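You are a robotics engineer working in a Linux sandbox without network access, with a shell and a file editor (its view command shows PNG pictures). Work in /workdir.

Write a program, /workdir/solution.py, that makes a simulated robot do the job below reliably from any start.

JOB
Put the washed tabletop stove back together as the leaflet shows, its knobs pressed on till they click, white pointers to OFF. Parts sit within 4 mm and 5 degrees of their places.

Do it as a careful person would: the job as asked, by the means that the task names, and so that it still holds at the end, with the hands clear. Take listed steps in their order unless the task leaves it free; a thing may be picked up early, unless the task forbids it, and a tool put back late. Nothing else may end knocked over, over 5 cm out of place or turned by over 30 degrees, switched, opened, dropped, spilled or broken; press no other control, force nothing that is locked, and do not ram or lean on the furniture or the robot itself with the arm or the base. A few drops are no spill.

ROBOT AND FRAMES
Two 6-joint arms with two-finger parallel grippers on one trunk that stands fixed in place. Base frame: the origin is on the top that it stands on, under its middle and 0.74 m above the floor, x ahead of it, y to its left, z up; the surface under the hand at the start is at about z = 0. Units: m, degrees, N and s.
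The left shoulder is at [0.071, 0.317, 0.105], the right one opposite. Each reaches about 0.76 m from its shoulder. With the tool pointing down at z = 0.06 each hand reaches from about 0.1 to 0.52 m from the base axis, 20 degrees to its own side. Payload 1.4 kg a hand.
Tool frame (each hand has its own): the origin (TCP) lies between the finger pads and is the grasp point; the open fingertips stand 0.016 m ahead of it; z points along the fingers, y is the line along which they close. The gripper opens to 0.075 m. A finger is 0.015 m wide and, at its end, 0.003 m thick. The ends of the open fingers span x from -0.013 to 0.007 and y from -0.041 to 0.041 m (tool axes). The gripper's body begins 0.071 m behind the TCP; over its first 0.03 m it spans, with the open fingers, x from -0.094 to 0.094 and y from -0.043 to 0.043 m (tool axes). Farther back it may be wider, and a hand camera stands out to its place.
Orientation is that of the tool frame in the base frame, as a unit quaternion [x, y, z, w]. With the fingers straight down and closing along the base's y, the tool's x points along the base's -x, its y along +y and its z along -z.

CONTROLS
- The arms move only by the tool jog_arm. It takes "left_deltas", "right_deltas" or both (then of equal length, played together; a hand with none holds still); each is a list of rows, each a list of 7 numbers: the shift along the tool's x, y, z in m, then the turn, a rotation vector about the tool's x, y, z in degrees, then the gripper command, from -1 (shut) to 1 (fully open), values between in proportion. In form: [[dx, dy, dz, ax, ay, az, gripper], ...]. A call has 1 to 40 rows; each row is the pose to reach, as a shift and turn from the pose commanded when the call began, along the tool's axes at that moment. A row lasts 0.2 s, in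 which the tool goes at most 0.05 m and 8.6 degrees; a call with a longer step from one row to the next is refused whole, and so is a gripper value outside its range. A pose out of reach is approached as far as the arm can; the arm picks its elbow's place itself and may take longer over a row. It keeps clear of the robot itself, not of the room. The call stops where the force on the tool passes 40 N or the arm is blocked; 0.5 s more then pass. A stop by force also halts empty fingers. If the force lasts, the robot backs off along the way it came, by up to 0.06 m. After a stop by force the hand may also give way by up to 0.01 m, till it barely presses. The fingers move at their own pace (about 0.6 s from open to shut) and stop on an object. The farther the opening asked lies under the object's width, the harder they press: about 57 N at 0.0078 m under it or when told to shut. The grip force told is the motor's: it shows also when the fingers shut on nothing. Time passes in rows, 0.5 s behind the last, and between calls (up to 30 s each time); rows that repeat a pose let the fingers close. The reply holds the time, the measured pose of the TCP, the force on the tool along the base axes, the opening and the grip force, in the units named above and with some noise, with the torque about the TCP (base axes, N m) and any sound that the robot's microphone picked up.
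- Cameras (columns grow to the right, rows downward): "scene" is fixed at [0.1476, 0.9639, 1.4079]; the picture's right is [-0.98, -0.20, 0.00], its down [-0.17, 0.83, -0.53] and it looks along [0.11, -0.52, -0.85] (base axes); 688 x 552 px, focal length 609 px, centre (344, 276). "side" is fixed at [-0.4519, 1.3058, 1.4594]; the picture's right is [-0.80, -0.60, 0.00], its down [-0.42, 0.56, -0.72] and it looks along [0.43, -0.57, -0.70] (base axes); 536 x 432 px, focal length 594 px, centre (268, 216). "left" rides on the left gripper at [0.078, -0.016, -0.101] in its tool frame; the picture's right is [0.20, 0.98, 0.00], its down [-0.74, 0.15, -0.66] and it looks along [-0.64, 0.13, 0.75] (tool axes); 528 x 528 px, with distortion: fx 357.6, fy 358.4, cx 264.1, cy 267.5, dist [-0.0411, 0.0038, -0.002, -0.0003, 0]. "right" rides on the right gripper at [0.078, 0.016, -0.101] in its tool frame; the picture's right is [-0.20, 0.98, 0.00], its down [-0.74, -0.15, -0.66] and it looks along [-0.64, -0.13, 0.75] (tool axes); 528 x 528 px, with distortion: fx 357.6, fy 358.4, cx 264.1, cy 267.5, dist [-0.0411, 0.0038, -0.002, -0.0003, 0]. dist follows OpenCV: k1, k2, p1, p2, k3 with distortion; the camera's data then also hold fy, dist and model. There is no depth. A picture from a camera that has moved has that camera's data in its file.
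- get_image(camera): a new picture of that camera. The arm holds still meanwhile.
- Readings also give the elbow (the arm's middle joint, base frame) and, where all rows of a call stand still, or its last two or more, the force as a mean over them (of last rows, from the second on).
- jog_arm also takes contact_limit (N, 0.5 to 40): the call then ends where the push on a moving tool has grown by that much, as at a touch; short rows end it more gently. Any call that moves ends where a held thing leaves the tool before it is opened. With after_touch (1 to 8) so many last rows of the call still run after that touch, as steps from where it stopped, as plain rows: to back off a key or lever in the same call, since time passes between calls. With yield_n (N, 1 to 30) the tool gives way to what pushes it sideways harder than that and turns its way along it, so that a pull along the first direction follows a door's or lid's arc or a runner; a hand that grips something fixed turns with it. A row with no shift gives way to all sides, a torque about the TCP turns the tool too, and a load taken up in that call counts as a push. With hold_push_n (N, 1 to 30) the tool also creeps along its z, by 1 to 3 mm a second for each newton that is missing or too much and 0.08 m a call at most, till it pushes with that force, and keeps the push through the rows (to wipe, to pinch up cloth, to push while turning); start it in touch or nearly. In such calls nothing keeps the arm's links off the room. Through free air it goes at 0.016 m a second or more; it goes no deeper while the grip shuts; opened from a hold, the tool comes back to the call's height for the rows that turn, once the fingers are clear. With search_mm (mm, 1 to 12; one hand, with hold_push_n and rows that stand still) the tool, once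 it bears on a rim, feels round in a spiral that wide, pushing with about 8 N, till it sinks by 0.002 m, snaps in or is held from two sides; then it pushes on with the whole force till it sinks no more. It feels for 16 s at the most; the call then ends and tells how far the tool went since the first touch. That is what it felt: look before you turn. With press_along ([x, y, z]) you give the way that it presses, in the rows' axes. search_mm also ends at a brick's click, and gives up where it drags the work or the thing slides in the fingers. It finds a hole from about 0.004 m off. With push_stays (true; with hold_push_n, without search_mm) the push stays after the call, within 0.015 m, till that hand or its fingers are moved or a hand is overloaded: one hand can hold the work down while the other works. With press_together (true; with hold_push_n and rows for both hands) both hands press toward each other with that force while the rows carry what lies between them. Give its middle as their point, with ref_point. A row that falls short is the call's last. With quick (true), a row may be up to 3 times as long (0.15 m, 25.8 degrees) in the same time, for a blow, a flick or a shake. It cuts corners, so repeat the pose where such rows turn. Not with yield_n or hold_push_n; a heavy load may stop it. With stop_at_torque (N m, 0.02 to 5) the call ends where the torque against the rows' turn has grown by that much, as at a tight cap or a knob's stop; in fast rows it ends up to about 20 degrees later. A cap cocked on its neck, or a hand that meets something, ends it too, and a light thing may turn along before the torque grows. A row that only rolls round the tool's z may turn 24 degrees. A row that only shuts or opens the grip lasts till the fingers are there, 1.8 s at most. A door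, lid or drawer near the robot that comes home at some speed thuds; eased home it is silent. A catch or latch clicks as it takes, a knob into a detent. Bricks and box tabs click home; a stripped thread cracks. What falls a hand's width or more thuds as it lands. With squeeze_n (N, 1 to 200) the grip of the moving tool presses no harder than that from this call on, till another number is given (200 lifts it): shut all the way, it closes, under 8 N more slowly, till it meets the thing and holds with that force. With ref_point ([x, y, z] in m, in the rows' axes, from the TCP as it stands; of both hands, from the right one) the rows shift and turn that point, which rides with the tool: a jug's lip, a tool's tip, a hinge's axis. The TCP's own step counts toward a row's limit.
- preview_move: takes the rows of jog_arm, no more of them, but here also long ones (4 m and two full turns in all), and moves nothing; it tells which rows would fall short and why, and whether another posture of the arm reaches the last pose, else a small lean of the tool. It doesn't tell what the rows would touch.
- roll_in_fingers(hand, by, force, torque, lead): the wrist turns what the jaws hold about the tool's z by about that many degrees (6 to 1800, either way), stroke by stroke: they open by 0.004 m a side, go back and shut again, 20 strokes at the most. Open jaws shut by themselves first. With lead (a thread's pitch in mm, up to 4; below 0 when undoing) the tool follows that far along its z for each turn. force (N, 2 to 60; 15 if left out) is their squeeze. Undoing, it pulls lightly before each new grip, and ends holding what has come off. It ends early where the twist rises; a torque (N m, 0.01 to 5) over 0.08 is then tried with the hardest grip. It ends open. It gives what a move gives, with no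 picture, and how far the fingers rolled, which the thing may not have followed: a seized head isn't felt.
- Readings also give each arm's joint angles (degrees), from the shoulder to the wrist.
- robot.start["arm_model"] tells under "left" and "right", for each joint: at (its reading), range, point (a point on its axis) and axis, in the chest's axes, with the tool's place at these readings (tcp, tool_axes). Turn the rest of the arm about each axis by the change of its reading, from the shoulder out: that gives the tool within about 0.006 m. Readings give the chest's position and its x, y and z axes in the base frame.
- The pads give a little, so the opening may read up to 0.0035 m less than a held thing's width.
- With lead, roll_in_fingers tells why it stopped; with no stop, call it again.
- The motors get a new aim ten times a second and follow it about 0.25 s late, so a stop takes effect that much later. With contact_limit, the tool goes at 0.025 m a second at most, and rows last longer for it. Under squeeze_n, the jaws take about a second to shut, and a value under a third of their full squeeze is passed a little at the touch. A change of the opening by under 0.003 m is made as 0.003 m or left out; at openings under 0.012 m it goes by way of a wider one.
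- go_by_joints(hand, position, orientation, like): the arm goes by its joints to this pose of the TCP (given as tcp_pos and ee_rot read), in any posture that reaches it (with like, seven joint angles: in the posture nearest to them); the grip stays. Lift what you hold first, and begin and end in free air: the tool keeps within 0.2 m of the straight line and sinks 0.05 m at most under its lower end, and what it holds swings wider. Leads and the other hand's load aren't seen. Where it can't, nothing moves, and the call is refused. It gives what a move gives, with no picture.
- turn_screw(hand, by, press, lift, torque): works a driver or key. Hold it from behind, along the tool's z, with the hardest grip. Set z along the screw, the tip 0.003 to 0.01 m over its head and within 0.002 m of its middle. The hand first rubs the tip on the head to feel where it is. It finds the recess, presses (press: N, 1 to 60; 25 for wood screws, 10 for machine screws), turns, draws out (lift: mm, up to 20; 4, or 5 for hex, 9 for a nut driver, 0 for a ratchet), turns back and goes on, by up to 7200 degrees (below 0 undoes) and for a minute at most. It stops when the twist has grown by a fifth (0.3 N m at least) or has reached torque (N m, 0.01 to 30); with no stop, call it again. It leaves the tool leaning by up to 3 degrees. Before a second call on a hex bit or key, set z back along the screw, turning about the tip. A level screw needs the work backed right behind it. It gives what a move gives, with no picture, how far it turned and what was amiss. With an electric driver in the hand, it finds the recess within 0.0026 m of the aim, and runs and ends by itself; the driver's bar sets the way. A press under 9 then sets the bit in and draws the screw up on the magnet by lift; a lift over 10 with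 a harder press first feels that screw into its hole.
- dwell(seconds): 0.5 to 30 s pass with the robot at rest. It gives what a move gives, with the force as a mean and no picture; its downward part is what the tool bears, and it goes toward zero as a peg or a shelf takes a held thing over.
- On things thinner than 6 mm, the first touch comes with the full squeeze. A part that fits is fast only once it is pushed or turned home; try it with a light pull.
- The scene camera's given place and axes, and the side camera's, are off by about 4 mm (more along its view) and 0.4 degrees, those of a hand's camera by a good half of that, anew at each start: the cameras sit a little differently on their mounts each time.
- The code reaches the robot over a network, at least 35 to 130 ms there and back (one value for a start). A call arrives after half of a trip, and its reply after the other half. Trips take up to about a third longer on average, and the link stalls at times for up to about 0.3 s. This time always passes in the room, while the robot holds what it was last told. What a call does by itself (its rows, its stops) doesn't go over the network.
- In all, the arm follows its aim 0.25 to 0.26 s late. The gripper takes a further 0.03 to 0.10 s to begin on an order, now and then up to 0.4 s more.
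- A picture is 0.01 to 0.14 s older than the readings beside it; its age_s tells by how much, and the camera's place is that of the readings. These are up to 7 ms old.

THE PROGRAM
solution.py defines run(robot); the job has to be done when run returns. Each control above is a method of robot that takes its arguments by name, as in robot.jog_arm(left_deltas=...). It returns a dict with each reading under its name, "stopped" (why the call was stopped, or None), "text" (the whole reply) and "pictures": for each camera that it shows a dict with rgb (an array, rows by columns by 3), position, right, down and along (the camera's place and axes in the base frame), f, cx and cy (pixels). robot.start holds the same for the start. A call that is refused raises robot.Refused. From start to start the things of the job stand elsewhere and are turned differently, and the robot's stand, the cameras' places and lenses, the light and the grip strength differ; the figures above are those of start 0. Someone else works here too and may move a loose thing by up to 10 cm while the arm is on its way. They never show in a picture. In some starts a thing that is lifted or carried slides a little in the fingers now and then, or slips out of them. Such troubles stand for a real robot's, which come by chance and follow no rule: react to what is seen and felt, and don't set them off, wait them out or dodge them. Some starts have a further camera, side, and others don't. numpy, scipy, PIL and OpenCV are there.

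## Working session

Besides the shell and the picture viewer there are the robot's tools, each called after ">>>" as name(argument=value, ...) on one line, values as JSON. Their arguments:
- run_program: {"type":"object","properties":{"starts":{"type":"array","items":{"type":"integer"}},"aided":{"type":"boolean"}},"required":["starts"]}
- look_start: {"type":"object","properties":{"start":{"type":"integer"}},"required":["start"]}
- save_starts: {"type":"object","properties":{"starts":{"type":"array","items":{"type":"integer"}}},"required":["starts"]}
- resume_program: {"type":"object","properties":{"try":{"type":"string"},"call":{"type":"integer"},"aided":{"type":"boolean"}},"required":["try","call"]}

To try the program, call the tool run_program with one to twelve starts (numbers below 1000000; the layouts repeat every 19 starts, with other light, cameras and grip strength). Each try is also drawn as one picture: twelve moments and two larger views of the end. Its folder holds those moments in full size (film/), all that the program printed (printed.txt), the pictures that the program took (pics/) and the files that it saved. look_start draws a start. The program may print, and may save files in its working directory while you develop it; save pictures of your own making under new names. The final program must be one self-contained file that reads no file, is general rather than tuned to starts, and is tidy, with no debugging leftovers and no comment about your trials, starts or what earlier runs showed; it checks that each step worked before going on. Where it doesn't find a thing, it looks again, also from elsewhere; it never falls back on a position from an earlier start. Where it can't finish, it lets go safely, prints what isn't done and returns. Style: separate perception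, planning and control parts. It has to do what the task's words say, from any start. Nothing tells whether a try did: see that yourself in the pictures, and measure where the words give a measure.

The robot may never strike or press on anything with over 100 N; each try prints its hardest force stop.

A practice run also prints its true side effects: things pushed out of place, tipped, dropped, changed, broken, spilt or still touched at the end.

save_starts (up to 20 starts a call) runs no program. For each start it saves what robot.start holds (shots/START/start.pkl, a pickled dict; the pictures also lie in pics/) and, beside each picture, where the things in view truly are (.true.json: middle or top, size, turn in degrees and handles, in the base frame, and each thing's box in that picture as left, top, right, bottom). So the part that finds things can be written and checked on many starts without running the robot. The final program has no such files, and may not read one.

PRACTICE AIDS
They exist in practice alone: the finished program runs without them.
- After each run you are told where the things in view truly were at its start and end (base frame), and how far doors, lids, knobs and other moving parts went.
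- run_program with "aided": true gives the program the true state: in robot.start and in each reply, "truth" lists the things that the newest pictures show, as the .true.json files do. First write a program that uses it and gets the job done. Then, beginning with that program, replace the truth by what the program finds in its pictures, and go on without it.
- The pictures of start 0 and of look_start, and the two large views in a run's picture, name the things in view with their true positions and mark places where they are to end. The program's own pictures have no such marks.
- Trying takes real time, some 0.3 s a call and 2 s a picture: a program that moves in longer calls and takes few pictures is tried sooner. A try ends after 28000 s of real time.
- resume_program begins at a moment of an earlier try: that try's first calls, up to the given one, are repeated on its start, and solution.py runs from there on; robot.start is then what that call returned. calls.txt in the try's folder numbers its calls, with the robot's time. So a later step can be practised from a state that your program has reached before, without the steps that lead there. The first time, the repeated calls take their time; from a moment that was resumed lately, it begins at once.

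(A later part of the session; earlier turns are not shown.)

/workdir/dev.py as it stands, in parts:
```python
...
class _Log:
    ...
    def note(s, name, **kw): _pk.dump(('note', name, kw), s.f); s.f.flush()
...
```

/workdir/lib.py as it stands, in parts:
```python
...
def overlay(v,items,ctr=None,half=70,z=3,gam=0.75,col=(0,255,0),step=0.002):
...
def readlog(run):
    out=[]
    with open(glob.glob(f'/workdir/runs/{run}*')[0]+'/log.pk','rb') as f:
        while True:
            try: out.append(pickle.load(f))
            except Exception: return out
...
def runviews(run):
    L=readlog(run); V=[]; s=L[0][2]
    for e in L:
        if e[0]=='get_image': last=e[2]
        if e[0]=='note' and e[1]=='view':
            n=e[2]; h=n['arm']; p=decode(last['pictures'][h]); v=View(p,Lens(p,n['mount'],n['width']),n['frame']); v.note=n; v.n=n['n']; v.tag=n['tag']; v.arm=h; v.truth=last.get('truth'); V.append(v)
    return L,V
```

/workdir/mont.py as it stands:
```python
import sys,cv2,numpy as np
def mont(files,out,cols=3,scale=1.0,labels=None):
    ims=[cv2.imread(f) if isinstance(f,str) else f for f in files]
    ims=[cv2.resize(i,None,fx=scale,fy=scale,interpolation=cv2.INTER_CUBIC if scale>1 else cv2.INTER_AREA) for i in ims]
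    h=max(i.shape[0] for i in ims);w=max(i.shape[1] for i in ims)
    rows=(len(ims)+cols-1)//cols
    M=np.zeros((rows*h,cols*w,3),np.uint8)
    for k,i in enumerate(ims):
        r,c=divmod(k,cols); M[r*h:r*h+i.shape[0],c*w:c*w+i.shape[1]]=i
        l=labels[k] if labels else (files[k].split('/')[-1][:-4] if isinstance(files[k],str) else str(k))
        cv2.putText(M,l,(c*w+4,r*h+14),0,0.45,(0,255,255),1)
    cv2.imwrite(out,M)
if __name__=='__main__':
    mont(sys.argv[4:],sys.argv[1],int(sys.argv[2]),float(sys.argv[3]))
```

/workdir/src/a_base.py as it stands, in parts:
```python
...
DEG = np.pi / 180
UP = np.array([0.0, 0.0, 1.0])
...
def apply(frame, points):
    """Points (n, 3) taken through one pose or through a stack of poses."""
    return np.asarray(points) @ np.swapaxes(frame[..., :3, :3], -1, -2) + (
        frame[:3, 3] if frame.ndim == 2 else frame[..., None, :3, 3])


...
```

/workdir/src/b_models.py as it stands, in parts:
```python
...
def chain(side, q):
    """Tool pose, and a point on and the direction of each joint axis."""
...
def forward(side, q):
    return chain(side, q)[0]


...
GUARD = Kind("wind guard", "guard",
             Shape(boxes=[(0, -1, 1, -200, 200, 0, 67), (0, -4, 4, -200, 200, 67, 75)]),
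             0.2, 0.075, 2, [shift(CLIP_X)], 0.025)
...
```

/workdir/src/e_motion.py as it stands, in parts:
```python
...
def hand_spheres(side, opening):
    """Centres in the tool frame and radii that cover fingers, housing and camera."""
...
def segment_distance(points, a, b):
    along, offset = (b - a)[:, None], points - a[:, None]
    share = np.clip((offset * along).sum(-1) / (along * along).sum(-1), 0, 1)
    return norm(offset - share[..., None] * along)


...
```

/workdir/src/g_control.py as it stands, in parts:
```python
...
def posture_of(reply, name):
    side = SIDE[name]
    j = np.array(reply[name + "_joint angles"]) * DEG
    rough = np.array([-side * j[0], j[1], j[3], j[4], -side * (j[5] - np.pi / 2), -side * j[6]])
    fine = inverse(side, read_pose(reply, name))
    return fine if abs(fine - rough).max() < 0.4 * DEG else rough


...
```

>>> run_program(starts=[56,28], aided=true)

```text
start 56: the program ran to its end; ended at 631 s after 249 calls; force stops 0; side effects: none; picture: runs/012_start56/film.png
truly, at the start (base frame, m): green tabletop stove middle [0.327, 0.0, 0.04], turned -88.0 degrees; drip bowl middle [0.485, -0.381, 0.017], turned -141.0 degrees; large flame ring middle [0.465, 0.375, 0.019], turned -90.0 degrees; large flame cover middle [0.268, -0.393, 0.017], turned 55.0 degrees; pot support middle [0.34, 0.5, 0.033], turned -90.0 degrees; drip bowl middle [0.496, -0.568, 0.017], turned -161.0 degrees; small flame ring middle [0.558, 0.306, 0.019], turned -104.0 degrees; small flame cover middle [0.34, -0.594, 0.017], turned 74.0 degrees; pot support middle [0.349, 0.352, 0.033], turned 175.0 degrees; drip bowl middle [0.206, -0.6, 0.017], turned -31.0 degrees; medium flame ring middle [0.465, 0.298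, 0.019], turned -90.0 degrees; medium flame cover middle [0.342, -0.487, 0.017], turned 67.0 degrees; pot support middle [0.551, 0.525, 0.033], turned 152.0 degrees; wind guard middle [0.34, -0.29, 0.048], turned 4.0 degrees; red stove knob middle [0.175, 0.537, 0.018], turned -150.0 degrees; red stove knob middle [0.178, 0.437, 0.019], turned 105.0 degrees
truly, at the end (base frame, m): green tabletop stove middle [0.327, 0.0, 0.04], turned -88.0 degrees; drip bowl middle [0.485, -0.381, 0.017], turned -141.0 degrees; large flame ring middle [0.465, 0.375, 0.019], turned -90.0 degrees; large flame cover middle [0.268, -0.393, 0.017], turned 55.0 degrees; pot support middle [0.34, 0.5, 0.033], turned -90.0 degrees; drip bowl middle [0.496, -0.568, 0.017], turned -161.0 degrees; small flame ring middle [0.558, 0.306, 0.019], turned -104.0 degrees; small flame cover middle [0.34, -0.594, 0.017], turned 74.0 degrees; pot support middle [0.349, 0.352, 0.033], turned 175.0 degrees; drip bowl middle [0.206, -0.6, 0.017], turned -31.0 degrees; medium flame ring middle [0.465, 0.298, 0.019], turned -90.0 degrees; medium flame cover middle [0.342, -0.487, 0.017], turned 67.0 degrees; pot support middle [0.551, 0.525, 0.033], turned 152.0 degrees; wind guard middle [0.414, 0.005, 0.093], turned 92.0 degrees; red stove knob middle [0.236, 0.141, 0.071], turned -88.0 degrees; red stove knob middle [0.249, 0.008, 0.075], turned -72.0 degrees
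', 'text', 'clock', 'the right tool went since the first touch', 'chest position', 'chest axes', 'heard', 'stopped in row 6 (right hand)', 'truth', 'pictures']
   then [-0.4  1.   0.7]
   rests 0.89 [-0.9 -0.1  0.1] [-0.4  0.4  0.2]
   under 0.73 [-1.  -0.2 -1.5  0.1  0.6 -0.6]
   hold 0.79 [-0.4 -0.2  0.2  0.3  0.3  0.4]
   hold 0.85 [ 0.   0.   0.1  0.1  0.  -0.2]
   seat [ 1.2 -0.8 -0. ]
   down knob [1.1 1.3 8.9]
   PRESS clock: 482.3 | left_tcp_pos: [0.2337, -0.0134, 0.1033] | left_ee_rot: [0.989, 0.019, 0.143, 0.043] | left_ft_force: [-1.4, -1.7, 12.5] | left_mean force: [-3.42, 1.45, 10.75] | left_wrist_torque: [0.18, 0.21, -0.01] | left_gripper_width: 0.0109 | left_grip_force: 55.3 | left_joint angles: [74.4, 7.4, 0.0, 106.4, 57.2, 104.6, -104.5] | left_elbow: [0.074, 0.2481, 0.3671] | right_tcp_pos: [0.1092, -0.4824, 0.2004] | right_ee_rot: [0.602, 0.783, -0.096, 0.122] | right_ft_force: [0.8, -0.3, -0.7] | right_mean force: [0.46, - ['stopped', 'text', 'clock', 'the left tool went since the first touch', 'chest position', 'chest axes', 'truth', 'pictures']
   then [ 1.7 -0.1  8.2]
   rests 0.21 [ 1.7 -1.   0.3] [-2.2  2.3  3.5]
   under 0.8 [-0.3  0.9 -0.4 -0.3 -0.7 -1.3]
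   hold 0.78 [-1.  -0.2  0.8  0.2  0.3  0. ]
   hold 0.78 [-0.4 -0.  -0.4  0.3  0.5  0.5]
   down knob [ 0.3 -0.1  0.6]
   rests 0.8 [-0.6 -0.4  0.4] [ 0.5 -0.2  0.7]
   under 0.87 [ 0.7  0.  -0.8 -1.  -0.5 -1.9]
   hold 0.83 [ 1.8  0.2  0.8 -0.4 -0.4 -0.8]
   hold 0.84 [ 0.1  0.  -0.2  0.2  0.2  0.8]
   seat [ 0.1 -0.  -0. ]
   down knob [-0.3 -0.2  9. ]
  STOP 243 stopped in row 6 (left hand): it sank and bears again, or is held from two sides; the commanded pose is now the measured one
   PRESS clock: 621.6 | left_tcp_pos: [0.2322, 0.1354, 0.0871] | left_ee_rot: [-0.011, 1.0, -0.014, 0.004] | left_ft_force: [0.2, 0.1, 1.5] | left_mean force: [0.57, 1.78, 11.08] | left_wrist_torque: [0.08, -0.16, -0.04] | left_gripper_width: 0.0109 | left_grip_force: 55.8 | left_joint angles: [36.5, -0.7, 0.0, 113.9, 65.5, 89.0, 37.9] | left_elbow: [0.074, 0.2899, 0.3691] | right_tcp_pos: [0.1087, -0.4817, 0.2004] | right_ee_rot: [0.601, 0.783, -0.097, 0.123] | right_ft_force: [0.4, 1.0, 0.1] | right_mean force: [0.12, -0.25, 0. ['stopped', 'text', 'clock', 'the left tool went since the first touch', 'chest position', 'chest axes', 'heard', 'stopped in row 6 (left hand)', 'truth', 'pictures']
   then [ 0.1 -1.1  0.4]
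   rests 0.86 [ 0.2 -1.2 -0.4] [ 0.3  0.5 -0.6]
cpu 57 calls 249 clock 631.1

start 28: the program ran to its end; ended at 572 s after 206 calls; force stops 0; side effects: none; picture: runs/012_start28/film.png
truly, at the start (base frame, m): green tabletop stove middle [0.27, 0.05, 0.04], turned -90.0 degrees; drip bowl middle [0.486, -0.31, 0.017], turned 140.0 degrees; large flame ring middle [0.491, 0.318, 0.019], turned 29.0 degrees; large flame cover middle [0.336, -0.291, 0.017], turned -116.0 degrees; pot support middle [0.237, 0.584, 0.033], turned 135.0 degrees; drip bowl middle [0.407, -0.542, 0.016], turned -143.0 degrees; small flame ring middle [0.531, 0.415, 0.015], turned 89.0 degrees; small flame cover middle [0.243, -0.355, 0.017], turned -89.0 degrees; pot support middle [0.274, 0.357, 0.033], turned 87.0 degrees; drip bowl middle [0.218, -0.476, 0.017], turned -149.0 degrees; medium flame ring middle [0.397, 0.436, 0.019], turned -55.0 degrees; medium flame cover middle [0.212, -0.285, 0.017], turned -89.0 degrees; pot support middle [0.485, 0.601, 0.031], turned -16.0 degrees; wind guard middle [0.346, -0.219, 0.048], turned 1.0 degrees; red stove knob middle [0.113, 0.519, 0.013], turned -83.0 degrees; red stove knob middle [0.115, 0.444, 0.013], turned -65.0 degrees
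truly, at the end (base frame, m): green tabletop stove middle [0.27, 0.05, 0.04], turned -90.0 degrees; drip bowl middle [0.486, -0.31, 0.017], turned 140.0 degrees; large flame ring middle [0.491, 0.318, 0.019], turned 29.0 degrees; large flame cover middle [0.336, -0.291, 0.017], turned -116.0 degrees; pot support middle [0.237, 0.584, 0.033], turned 135.0 degrees; drip bowl middle [0.407, -0.542, 0.016], turned -143.0 degrees; small flame ring middle [0.531, 0.415, 0.015], turned 89.0 degrees; small flame cover middle [0.243, -0.355, 0.017], turned -89.0 degrees; pot support middle [0.274, 0.357, 0.033], turned 87.0 degrees; drip bowl middle [0.218, -0.476, 0.017], turned -149.0 degrees; medium flame ring middle [0.397, 0.436, 0.019], turned -55.0 degrees; medium flame cover middle [0.212, -0.285, 0.017], turned -89.0 degrees; pot support middle [0.485, 0.601, 0.031], turned -16.0 degrees; wind guard middle [0.346, -0.219, 0.048], turned 1.0 degrees; red stove knob middle [0.185, 0.195, 0.071], turned -91.0 degrees; red stove knob middle [0.185, -0.095, 0.071], turned -92.0 degrees
_mean force: [0.03, -0.2, 0 ['stopped', 'text', 'clock', 'the left tool went since the first touch', 'chest position', 'chest axes', 'heard', 'stopped in row 6 (left hand)', 'truth', 'pictures']
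   then [ 0.4 -0.2  0.3]
   rests 0.82 [ 0.  -0.1 -0.3] [ 0.5  0.1 -1.8]
   under 0.84 [ 0.   0.5 -0.1  0.2 -0.3  1.1]
   hold 0.81 [-0.1  0.4 -0.   0.3 -0.5  0. ]
   hold 0.84 [ 0.2 -0.  -0.2 -0.1 -0.1  1.3]
   seat [-0.2 -1.   0.1]
   down knob [-0.3 -0.5  1. ]
  STOP 168 stopped in row 6 (left hand): it sank and bears again, or is held from two sides; the commanded pose is now the measured one
   PRESS clock: 479.9 | left_tcp_pos: [0.1829, 0.0422, 0.0872] | left_ee_rot: [0.033, 0.999, -0.004, 0.023] | left_ft_force: [-2.8, 5.0, -1.2] | left_mean force: [1.32, 1.53, 10.43] | left_wrist_torque: [0.01, 0.21, 0.02] | left_gripper_width: 0.0111 | left_grip_force: 50.3 | left_joint angles: [58.4, 7.0, 0.0, 105.3, 65.8, 91.9, 54.6] | left_elbow: [0.0869, 0.256, 0.367] | right_tcp_pos: [0.1093, -0.4799, 0.2005] | right_ee_rot: [0.599, 0.785, -0.096, 0.127] | right_ft_force: [-1.0, -0.4, -0.1] | right_mean force: [-0.06, -0.1,  ['stopped', 'text', 'clock', 'the left tool went since the first touch', 'chest position', 'chest axes', 'heard', 'stopped in row 6 (left hand)', 'truth', 'pictures']
   then [0.2 0.8 0.2]
   rests 0.85 [ 0.8 -0.1  0.4] [ 0.7 -0.4 -0.8]
   under 0.86 [ 0.4  0.7 -0.3 -0.5 -0.9 -1.5]
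   hold 0.79 [ 0.5  0.1  0.2 -0.2 -0.1  0.7]
   hold 0.85 [ 0.2  0.1 -0.3  0.2 -0.1  0.2]
   seat [-0.1 -0.9 -0. ]
   down knob [ 0.1 -0.8  1.4]
  STOP 200 stopped in row 6 (left hand): it sank and bears again, or is held from two sides; the commanded pose is now the measured one
   PRESS clock: 562.2 | left_tcp_pos: [0.1847, 0.1925, 0.0868] | left_ee_rot: [0.03, 0.999, 0.01, 0.024] | left_ft_force: [0.7, 0.1, 0.5] | left_mean force: [0.86, 0.39, 11.61] | left_wrist_torque: [0.08, 0.04, -0.01] | left_gripper_width: 0.0111 | left_grip_force: 49.5 | left_joint angles: [35.2, -16.7, 0.0, 127.1, 68.0, 92.4, 31.7] | left_elbow: [0.014, 0.332, 0.3579] | right_tcp_pos: [0.1092, -0.4799, 0.2005] | right_ee_rot: [0.599, 0.785, -0.096, 0.127] | right_ft_force: [-0.4, -0.1, -0.4] | right_mean force: [-0.03, 0.08, -0 ['stopped', 'text', 'clock', 'the left tool went since the first touch', 'chest position', 'chest axes', 'heard', 'stopped in row 6 (left hand)', 'truth', 'pictures']
   then [ 0.1 -0.1  0.6]
   rests 0.84 [ 0.3 -0.6  0.6] [ 0.3 -0.9 -0.8]
cpu 97 calls 206 clock 571.6
```

```bash
cd /workdir; export OMP_NUM_THREADS=1; grep -v PRESS runs/012_start56/printed.txt | head -14 | cut -c1-150;  grep -v PRESS runs/012_start28/printed.txt | head -9| cut -c1-150; cat > t.py <<'E'
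from lib import *
for run in('012_start56','012_start28'):
  L=readlog(run)
  for e in L:
    if e[0]=='jog_arm' and 'hold_push_n' in e[1]:
      print({k:v for k,v in e[2].items() if not k.startswith(('left','right','chest','truth','pict','text'))}, e[2]['text'].split('\n')[-3:] if not e[2]['stopped'] else '')
    elif e[0]=='jog_arm' and 'heard' in e[2]: print('other',e[2]['heard'],e[2]['clock'])
E
python3 t.py
```

```text
lacking [] 16 call 58
   guard [ 378. -286.   10.] [ 340. -290.   10.] [ 341.5 -287.9   13.1] [-0.3 -1.  -0.3] 0.5922298709885545
   under 0.75 [ 1.3  0.1 -3.2  0.  -0.7  0.1]
   hold 0.86 [-0.7  0.  -0.3  0.1  0.6  0.1]
   hold 0.93 [ 0.2 -0.   0.  -0.1 -0.1  0.1]
   both 0.76 [-0.2  2.8 -1.2 -0.2 -0.3 -0. ]
   down wind guard [-0.4  2.   0.2]
   rests 0.7 [3.9 0.7 4.6] [0.2 3.  0. ]
   under 0.81 [-0.8 -1.   0.4  0.2 -0.2  0.5]
   hold 0.82 [-0.4 -0.   1.1  0.8  0.2  0.5]
   hold 0.78 [ 0.1  0.   0.2  0.2 -0.1  0.6]
   down knob [ 1.  -0.1  1.3]
   rests 0.88 [ 2.7 -1.7 -0.7] [ 0.5 -0.1 -0.8]
   under 0.83 [ 0.4  3.1  0.7 -0.5  0.2 -0.4]
lacking [] 16 call 70
   guard [ 356. -218.   10.] [148. -44.  10.] [146.9 -91.4  10.5] [-0.   0.7 -0.6] 0.2632228946973065
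   under 0.59 [-4.3  0.   2.1  0.  -1.1  2.2]
SETBACK 90 the fingers missed the wind guard
SETBACK 94 the left arm was held up: out of reach
SETBACK 98 the left arm was held up: out of reach
SETBACK 102 the left arm was held up: out of reach
SETBACK 106 the left arm was held up: out of reach
SETBACK 110 the left arm was held up: out of reach
{'stopped': 'stopped in row 6 (right hand): it sank and bears again, or is held from two sides; the commanded pose is now the measured one', 'clock': 387.6, 'the right tool went since the first touch': [0.0004, 0.0014, -0.0094], 'heard': 'snap', 'stopped in row 6 (right hand)': 'it sank and bears again, or is held from two sides; the commanded pose is now the measured one'} 
{'stopped': None, 'clock': 482.3, 'the left tool went since the first touch': [0.0006, -0.0002, 0.0002]} ['the left tool went since the first touch: [0.0006, -0.0002, 0.0002]', 'chest position: [0.0001, -0.0001, 0.1049]', 'chest axes: [[1.0, 0.0, 0.0001], [0.0, 1.0, 0.0], [-0.0001, 0.0, 1.0]]']
{'stopped': 'stopped in row 6 (left hand): it sank and bears again, or is held from two sides; the commanded pose is now the measured one', 'clock': 621.6, 'the left tool went since the first touch': [0.001, -0.0017, -0.0094], 'heard': 'snap', 'stopped in row 6 (left hand)': 'it sank and bears again, or is held from two sides; the commanded pose is now the measured one'} 
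{'stopped': 'stopped in row 6 (left hand): it sank and bears again, or is held from two sides; the commanded pose is now the measured one', 'clock': 404.7, 'the left tool went since the first touch': [0.0005, 0.0, -0.0011], 'heard': 'snap', 'stopped in row 6 (left hand)': 'it sank and bears again, or is held from two sides; the commanded pose is now the measured one'} 
{'stopped': 'stopped in row 6 (left hand): it sank and bears again, or is held from two sides; the commanded pose is now the measured one', 'clock': 479.9, 'the left tool went since the first touch': [0.0006, 0.0001, -0.0012], 'heard': 'snap', 'stopped in row 6 (left hand)': 'it sank and bears again, or is held from two sides; the commanded pose is now the measured one'} 
{'stopped': 'stopped in row 6 (left hand): it sank and bears again, or is held from two sides; the commanded pose is now the measured one', 'clock': 562.2, 'the left tool went since the first touch': [0.0, -0.0002, -0.0011], 'heard': 'snap', 'stopped in row 6 (left hand)': 'it sank and bears again, or is held from two sides; the commanded pose is now the measured one'} 
```

```bash
cd /workdir; export OMP_NUM_THREADS=1; cat > t.py <<'E'
from lib import *
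L,V=runviews('012_start28'); n=0
for e in L[1:]:
    if e[0] in('note','refused'): 
        if e[0]=='refused': print(e)
        continue
    n+=1
    if 76<=n<=98 and e[0]!='get_image':
        t=[l for l in e[2]['text'].split('\n') if not l.startswith(('left_','right_','chest','clock'))]
        print(n,e[0],[k for k in e[1]],len(e[1].get('left_deltas',[])),(posture_of(e[2],'left')/DEG).round(1),e[2]['left_gripper_width'],t)
ims=[overlay(v,[(GUARD.shape,[f for a,f,s in v.note['things'] if a=='wind guard'][0])],z=0.75,step=0.006) for v in V if 70<v.n<92]
L,V=runviews('012_start56')
ims+=[overlay(v,[(GUARD.shape,[f for a,f,s in v.note['things'] if a=='wind guard'][0])] if v.tag!='place' else [],z=0.75,step=0.006) for v in V if 74<v.n<100]
mont(ims,'v/a.png',4)
E
python3 t.py
```

```text
76 jog_arm ['right_deltas'] 0 [ 75.  -22.  104.2  80.1  -0.3  -0.2] 0.075 ["right joints allow a turn about the tool's z of: [150.0, -100.0]"]
78 jog_arm ['right_deltas'] 0 [ 75.  -22.  104.2  80.1  -0.3  -0.2] 0.075 ["right joints allow a turn about the tool's z of: [150.0, -100.0]"]
79 jog_arm ['right_deltas'] 0 [ 75.  -22.1 104.2  80.1  -0.3  -0.2] 0.075 ["right joints allow a turn about the tool's z of: [160.0, -100.0]"]
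80 jog_arm ['right_deltas'] 0 [ 75.  -22.1 104.2  80.1  -0.3  -0.1] 0.075 ["right joints allow a turn about the tool's z of: [160.0, -90.0]"]
81 jog_arm ['right_deltas'] 0 [ 75.  -22.1 104.3  80.1  -0.3  -0.1] 0.075 ["right joints allow a turn about the tool's z of: [160.0, -100.0]"]
82 jog_arm ['right_deltas'] 0 [ 75.  -22.1 104.3  80.1  -0.3  -0.1] 0.075 ["right joints allow a turn about the tool's z of: [160.0, -90.0]"]
83 jog_arm ['right_deltas'] 0 [ 74.9 -22.  104.2  80.1  -0.4  -0.2] 0.075 ["right joints allow a turn about the tool's z of: [160.0, -100.0]"]
84 jog_arm ['right_deltas'] 0 [ 75.  -22.  104.2  80.1  -0.4  -0.2] 0.075 ["right joints allow a turn about the tool's z of: [160.0, -90.0]"]
85 jog_arm ['right_deltas'] 0 [ 75.  -22.  104.3  80.1  -0.4  -0.2] 0.075 ["right joints allow a turn about the tool's z of: [160.0, -100.0]"]
86 jog_arm ['right_deltas'] 0 [ 75.  -22.  104.3  80.1  -0.4  -0.2] 0.075 ["right joints allow a turn about the tool's z of: [160.0, -90.0]"]
87 jog_arm ['right_deltas'] 0 [ 75.  -22.1 104.3  80.1  -0.4  -0.2] 0.075 ["right joints allow a turn about the tool's z of: [160.0, -100.0]"]
88 jog_arm ['right_deltas'] 0 [ 75.  -22.1 104.3  80.1  -0.4  -0.2] 0.075 ["right joints allow a turn about the tool's z of: [160.0, -100.0]"]
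89 jog_arm ['right_deltas'] 0 [ 75.  -22.1 104.3  80.1  -0.4  -0.2] 0.075 ["right joints allow a turn about the tool's z of: [160.0, -100.0]"]
90 jog_arm ['right_deltas'] 0 [ 75.  -22.1 104.3  80.1  -0.4  -0.2] 0.075 ["right joints allow a turn about the tool's z of: [160.0, -100.0]"]
91 jog_arm ['right_deltas'] 0 [ 75.  -22.1 104.3  80.1  -0.4  -0.1] 0.075 ["right joints allow a turn about the tool's z of: [130.0, -130.0]"]
92 jog_arm ['left_deltas'] 25 [-66.4 -10.3 103.5  74.6  -2.4   0. ] 0.075 ["left joints allow a turn about the tool's z of: [120.0, -120.0]"]
94 jog_arm ['left_deltas'] 12 [-76.   28.6  59.   51.9  11.6  17.6] 0.075 ['left hand out of reach, approached as far as the arm can: row 10 (row 10: the arm would meet the other arm; short by 0.005 m and 1.0 degrees)', "left joints allow a turn about the tool's z of: [0.0, -140.0]"]
95 go_by_joints ['hand', 'position', 'orientation', 'like'] 0 [-76.   28.5  59.   51.9  11.5  17.6] 0.075 []
96 jog_arm ['left_deltas'] 12 [-67.   -9.8 103.6  73.4  -2.2   0.6] 0.075 ["left joints allow a turn about the tool's z of: [120.0, -120.0]"]
98 jog_arm ['left_deltas'] 12 [-75.8  29.   58.5  51.5  12.1  18. ] 0.075 ['left hand out of reach, approached as far as the arm can: row 11 (row 11: the arm would meet the other arm; short by 0.009 m and 2.0 degrees)', "left joints allow a turn about the tool's z of: [0.0, -140.0]"]
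```

View /workdir/v/a.png

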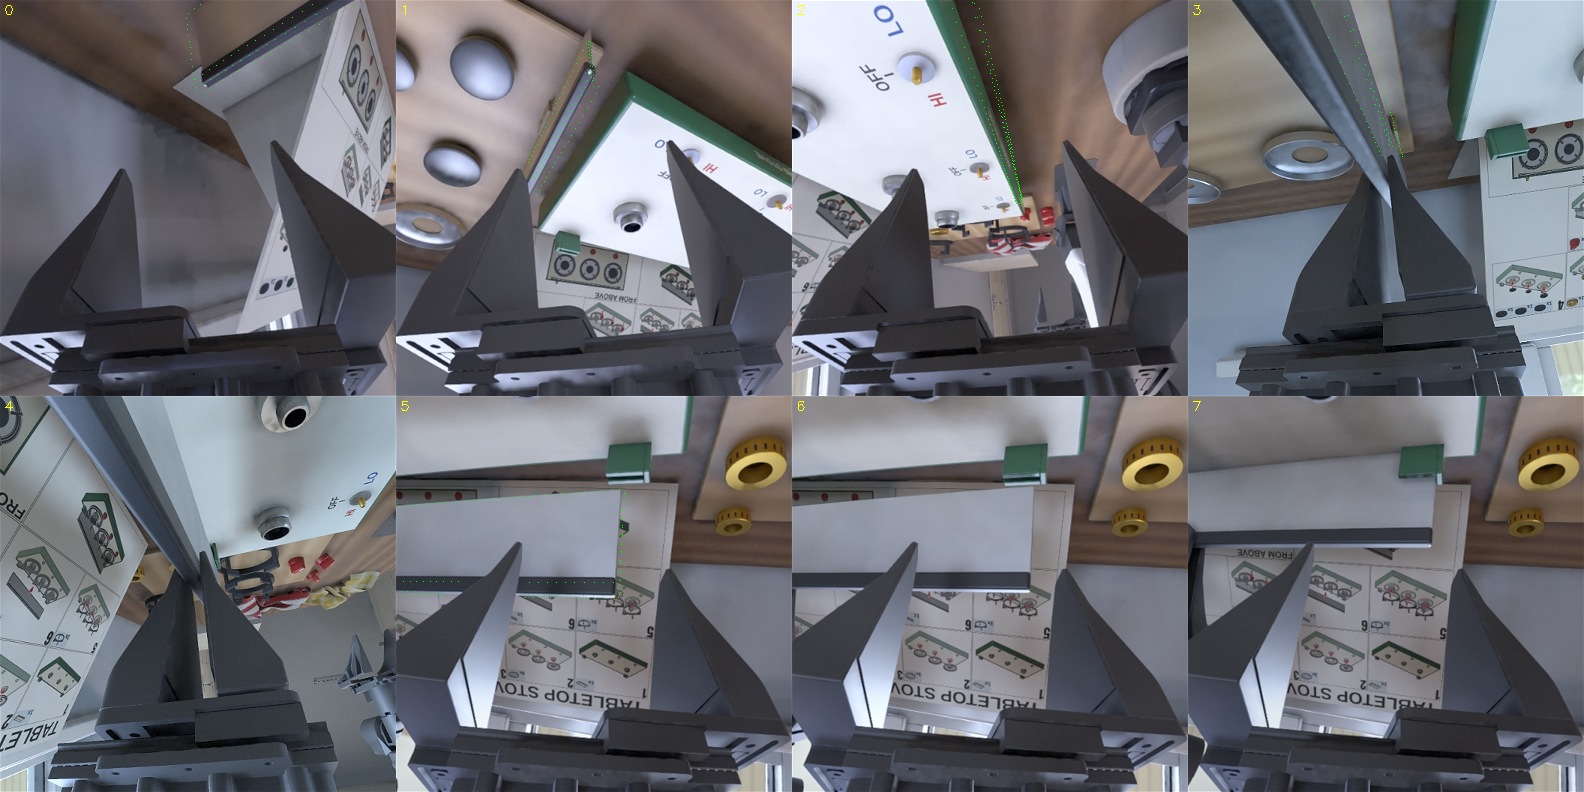

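```bash
cd /workdir; export OMP_NUM_THREADS=1; cat > t.py <<'E'
from lib import *
ql=np.array([-76,28.6,59,51.9,11.6,17.6])*DEG
for qr in([-75,-22,104,80,0,0],[-75,-8,96,78,0,0]):
  qr=np.array(qr)*DEG; print(forward(-1,qr)[:3,3],forward(1,ql)[:3,3])
  P,r=hand_spheres(1,0.075); P=apply(forward(1,ql),P); j=chain(-1,qr)[1]
  print((segment_distance(P[None],j[None,1],j[None,2])-r).min(),(segment_distance(P[None],j[None,2],j[None,3])-r).min(),(segment_distance(P[None],j[None,0]-UP*0.1,j[None,0])-r).min())
for run in('012_start56','010_start56','010_start28'):
  L=readlog(run); print([ (e[2]['kind'][:9],w) for e in L for w in [None] if 0],end='')
  out=[]
  for e in L:
    if e[0]=='note' and e[1]=='view' and e[2]['tag']=='pick': out.append(e[2]['width']*1e3)
  print(np.array(out))
L=readlog('012_start56'); print([t for e in L if e[0]!='note' and 'truth' in e[2] for t in e[2]['truth'] if 'guard' in t['name']][-1])
print([t for e in L if e[0]!='note' and 'truth' in e[2] for t in e[2]['truth'] if 'knob' in t['name']][-3:])
E
python3 t.py
```

```text
[ 0.11 -0.48  0.2 ] [ 0.16 -0.2   0.2 ]
0.04374564383443363 0.05761054350236436 0.13623054806039187
[ 0.12 -0.53  0.19] [ 0.16 -0.2   0.2 ]
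0.06466285463053376 0.08349157557330669 0.13623054806039187
[][ 7.8 10.9 10.9 10.9 10.9 10.9]
[][ 2.5  3.6  2.9 47.  36.7 55.6 58.  39.5 48.3  5.9  5.9  5.9]
[][ 2.4  2.6  3.9 45.1 37.9 57.5 58.7 39.6 48.3  5.8  5.8  5.8]
{'name': 'wind guard', 'centre': [0.414, 0.005, 0.093], 'size': [0.4, 0.008, 0.075], 'yaw': 92.0, 'tilt': 0, 'foot_top_z': [0.055, 0.13]}
[{'name': 'red stove knob', 'centre': [0.249, 0.008, 0.075], 'size': [0.032, 0.032, 0.026], 'yaw': -72.0, 'tilt': 42, 'foot_top_z': [0.051, 0.1]}, {'name': 'red stove knob', 'centre': [0.236, 0.141, 0.071], 'size': [0.032, 0.032, 0.026], 'yaw': -88.0, 'tilt': 0, 'foot_top_z': [0.058, 0.084]}, {'name': 'red stove knob', 'centre': [0.249, 0.008, 0.075], 'size': [0.032, 0.032, 0.026], 'yaw': -72.0, 'tilt': 42, 'foot_top_z': [0.051, 0.1]}]
```

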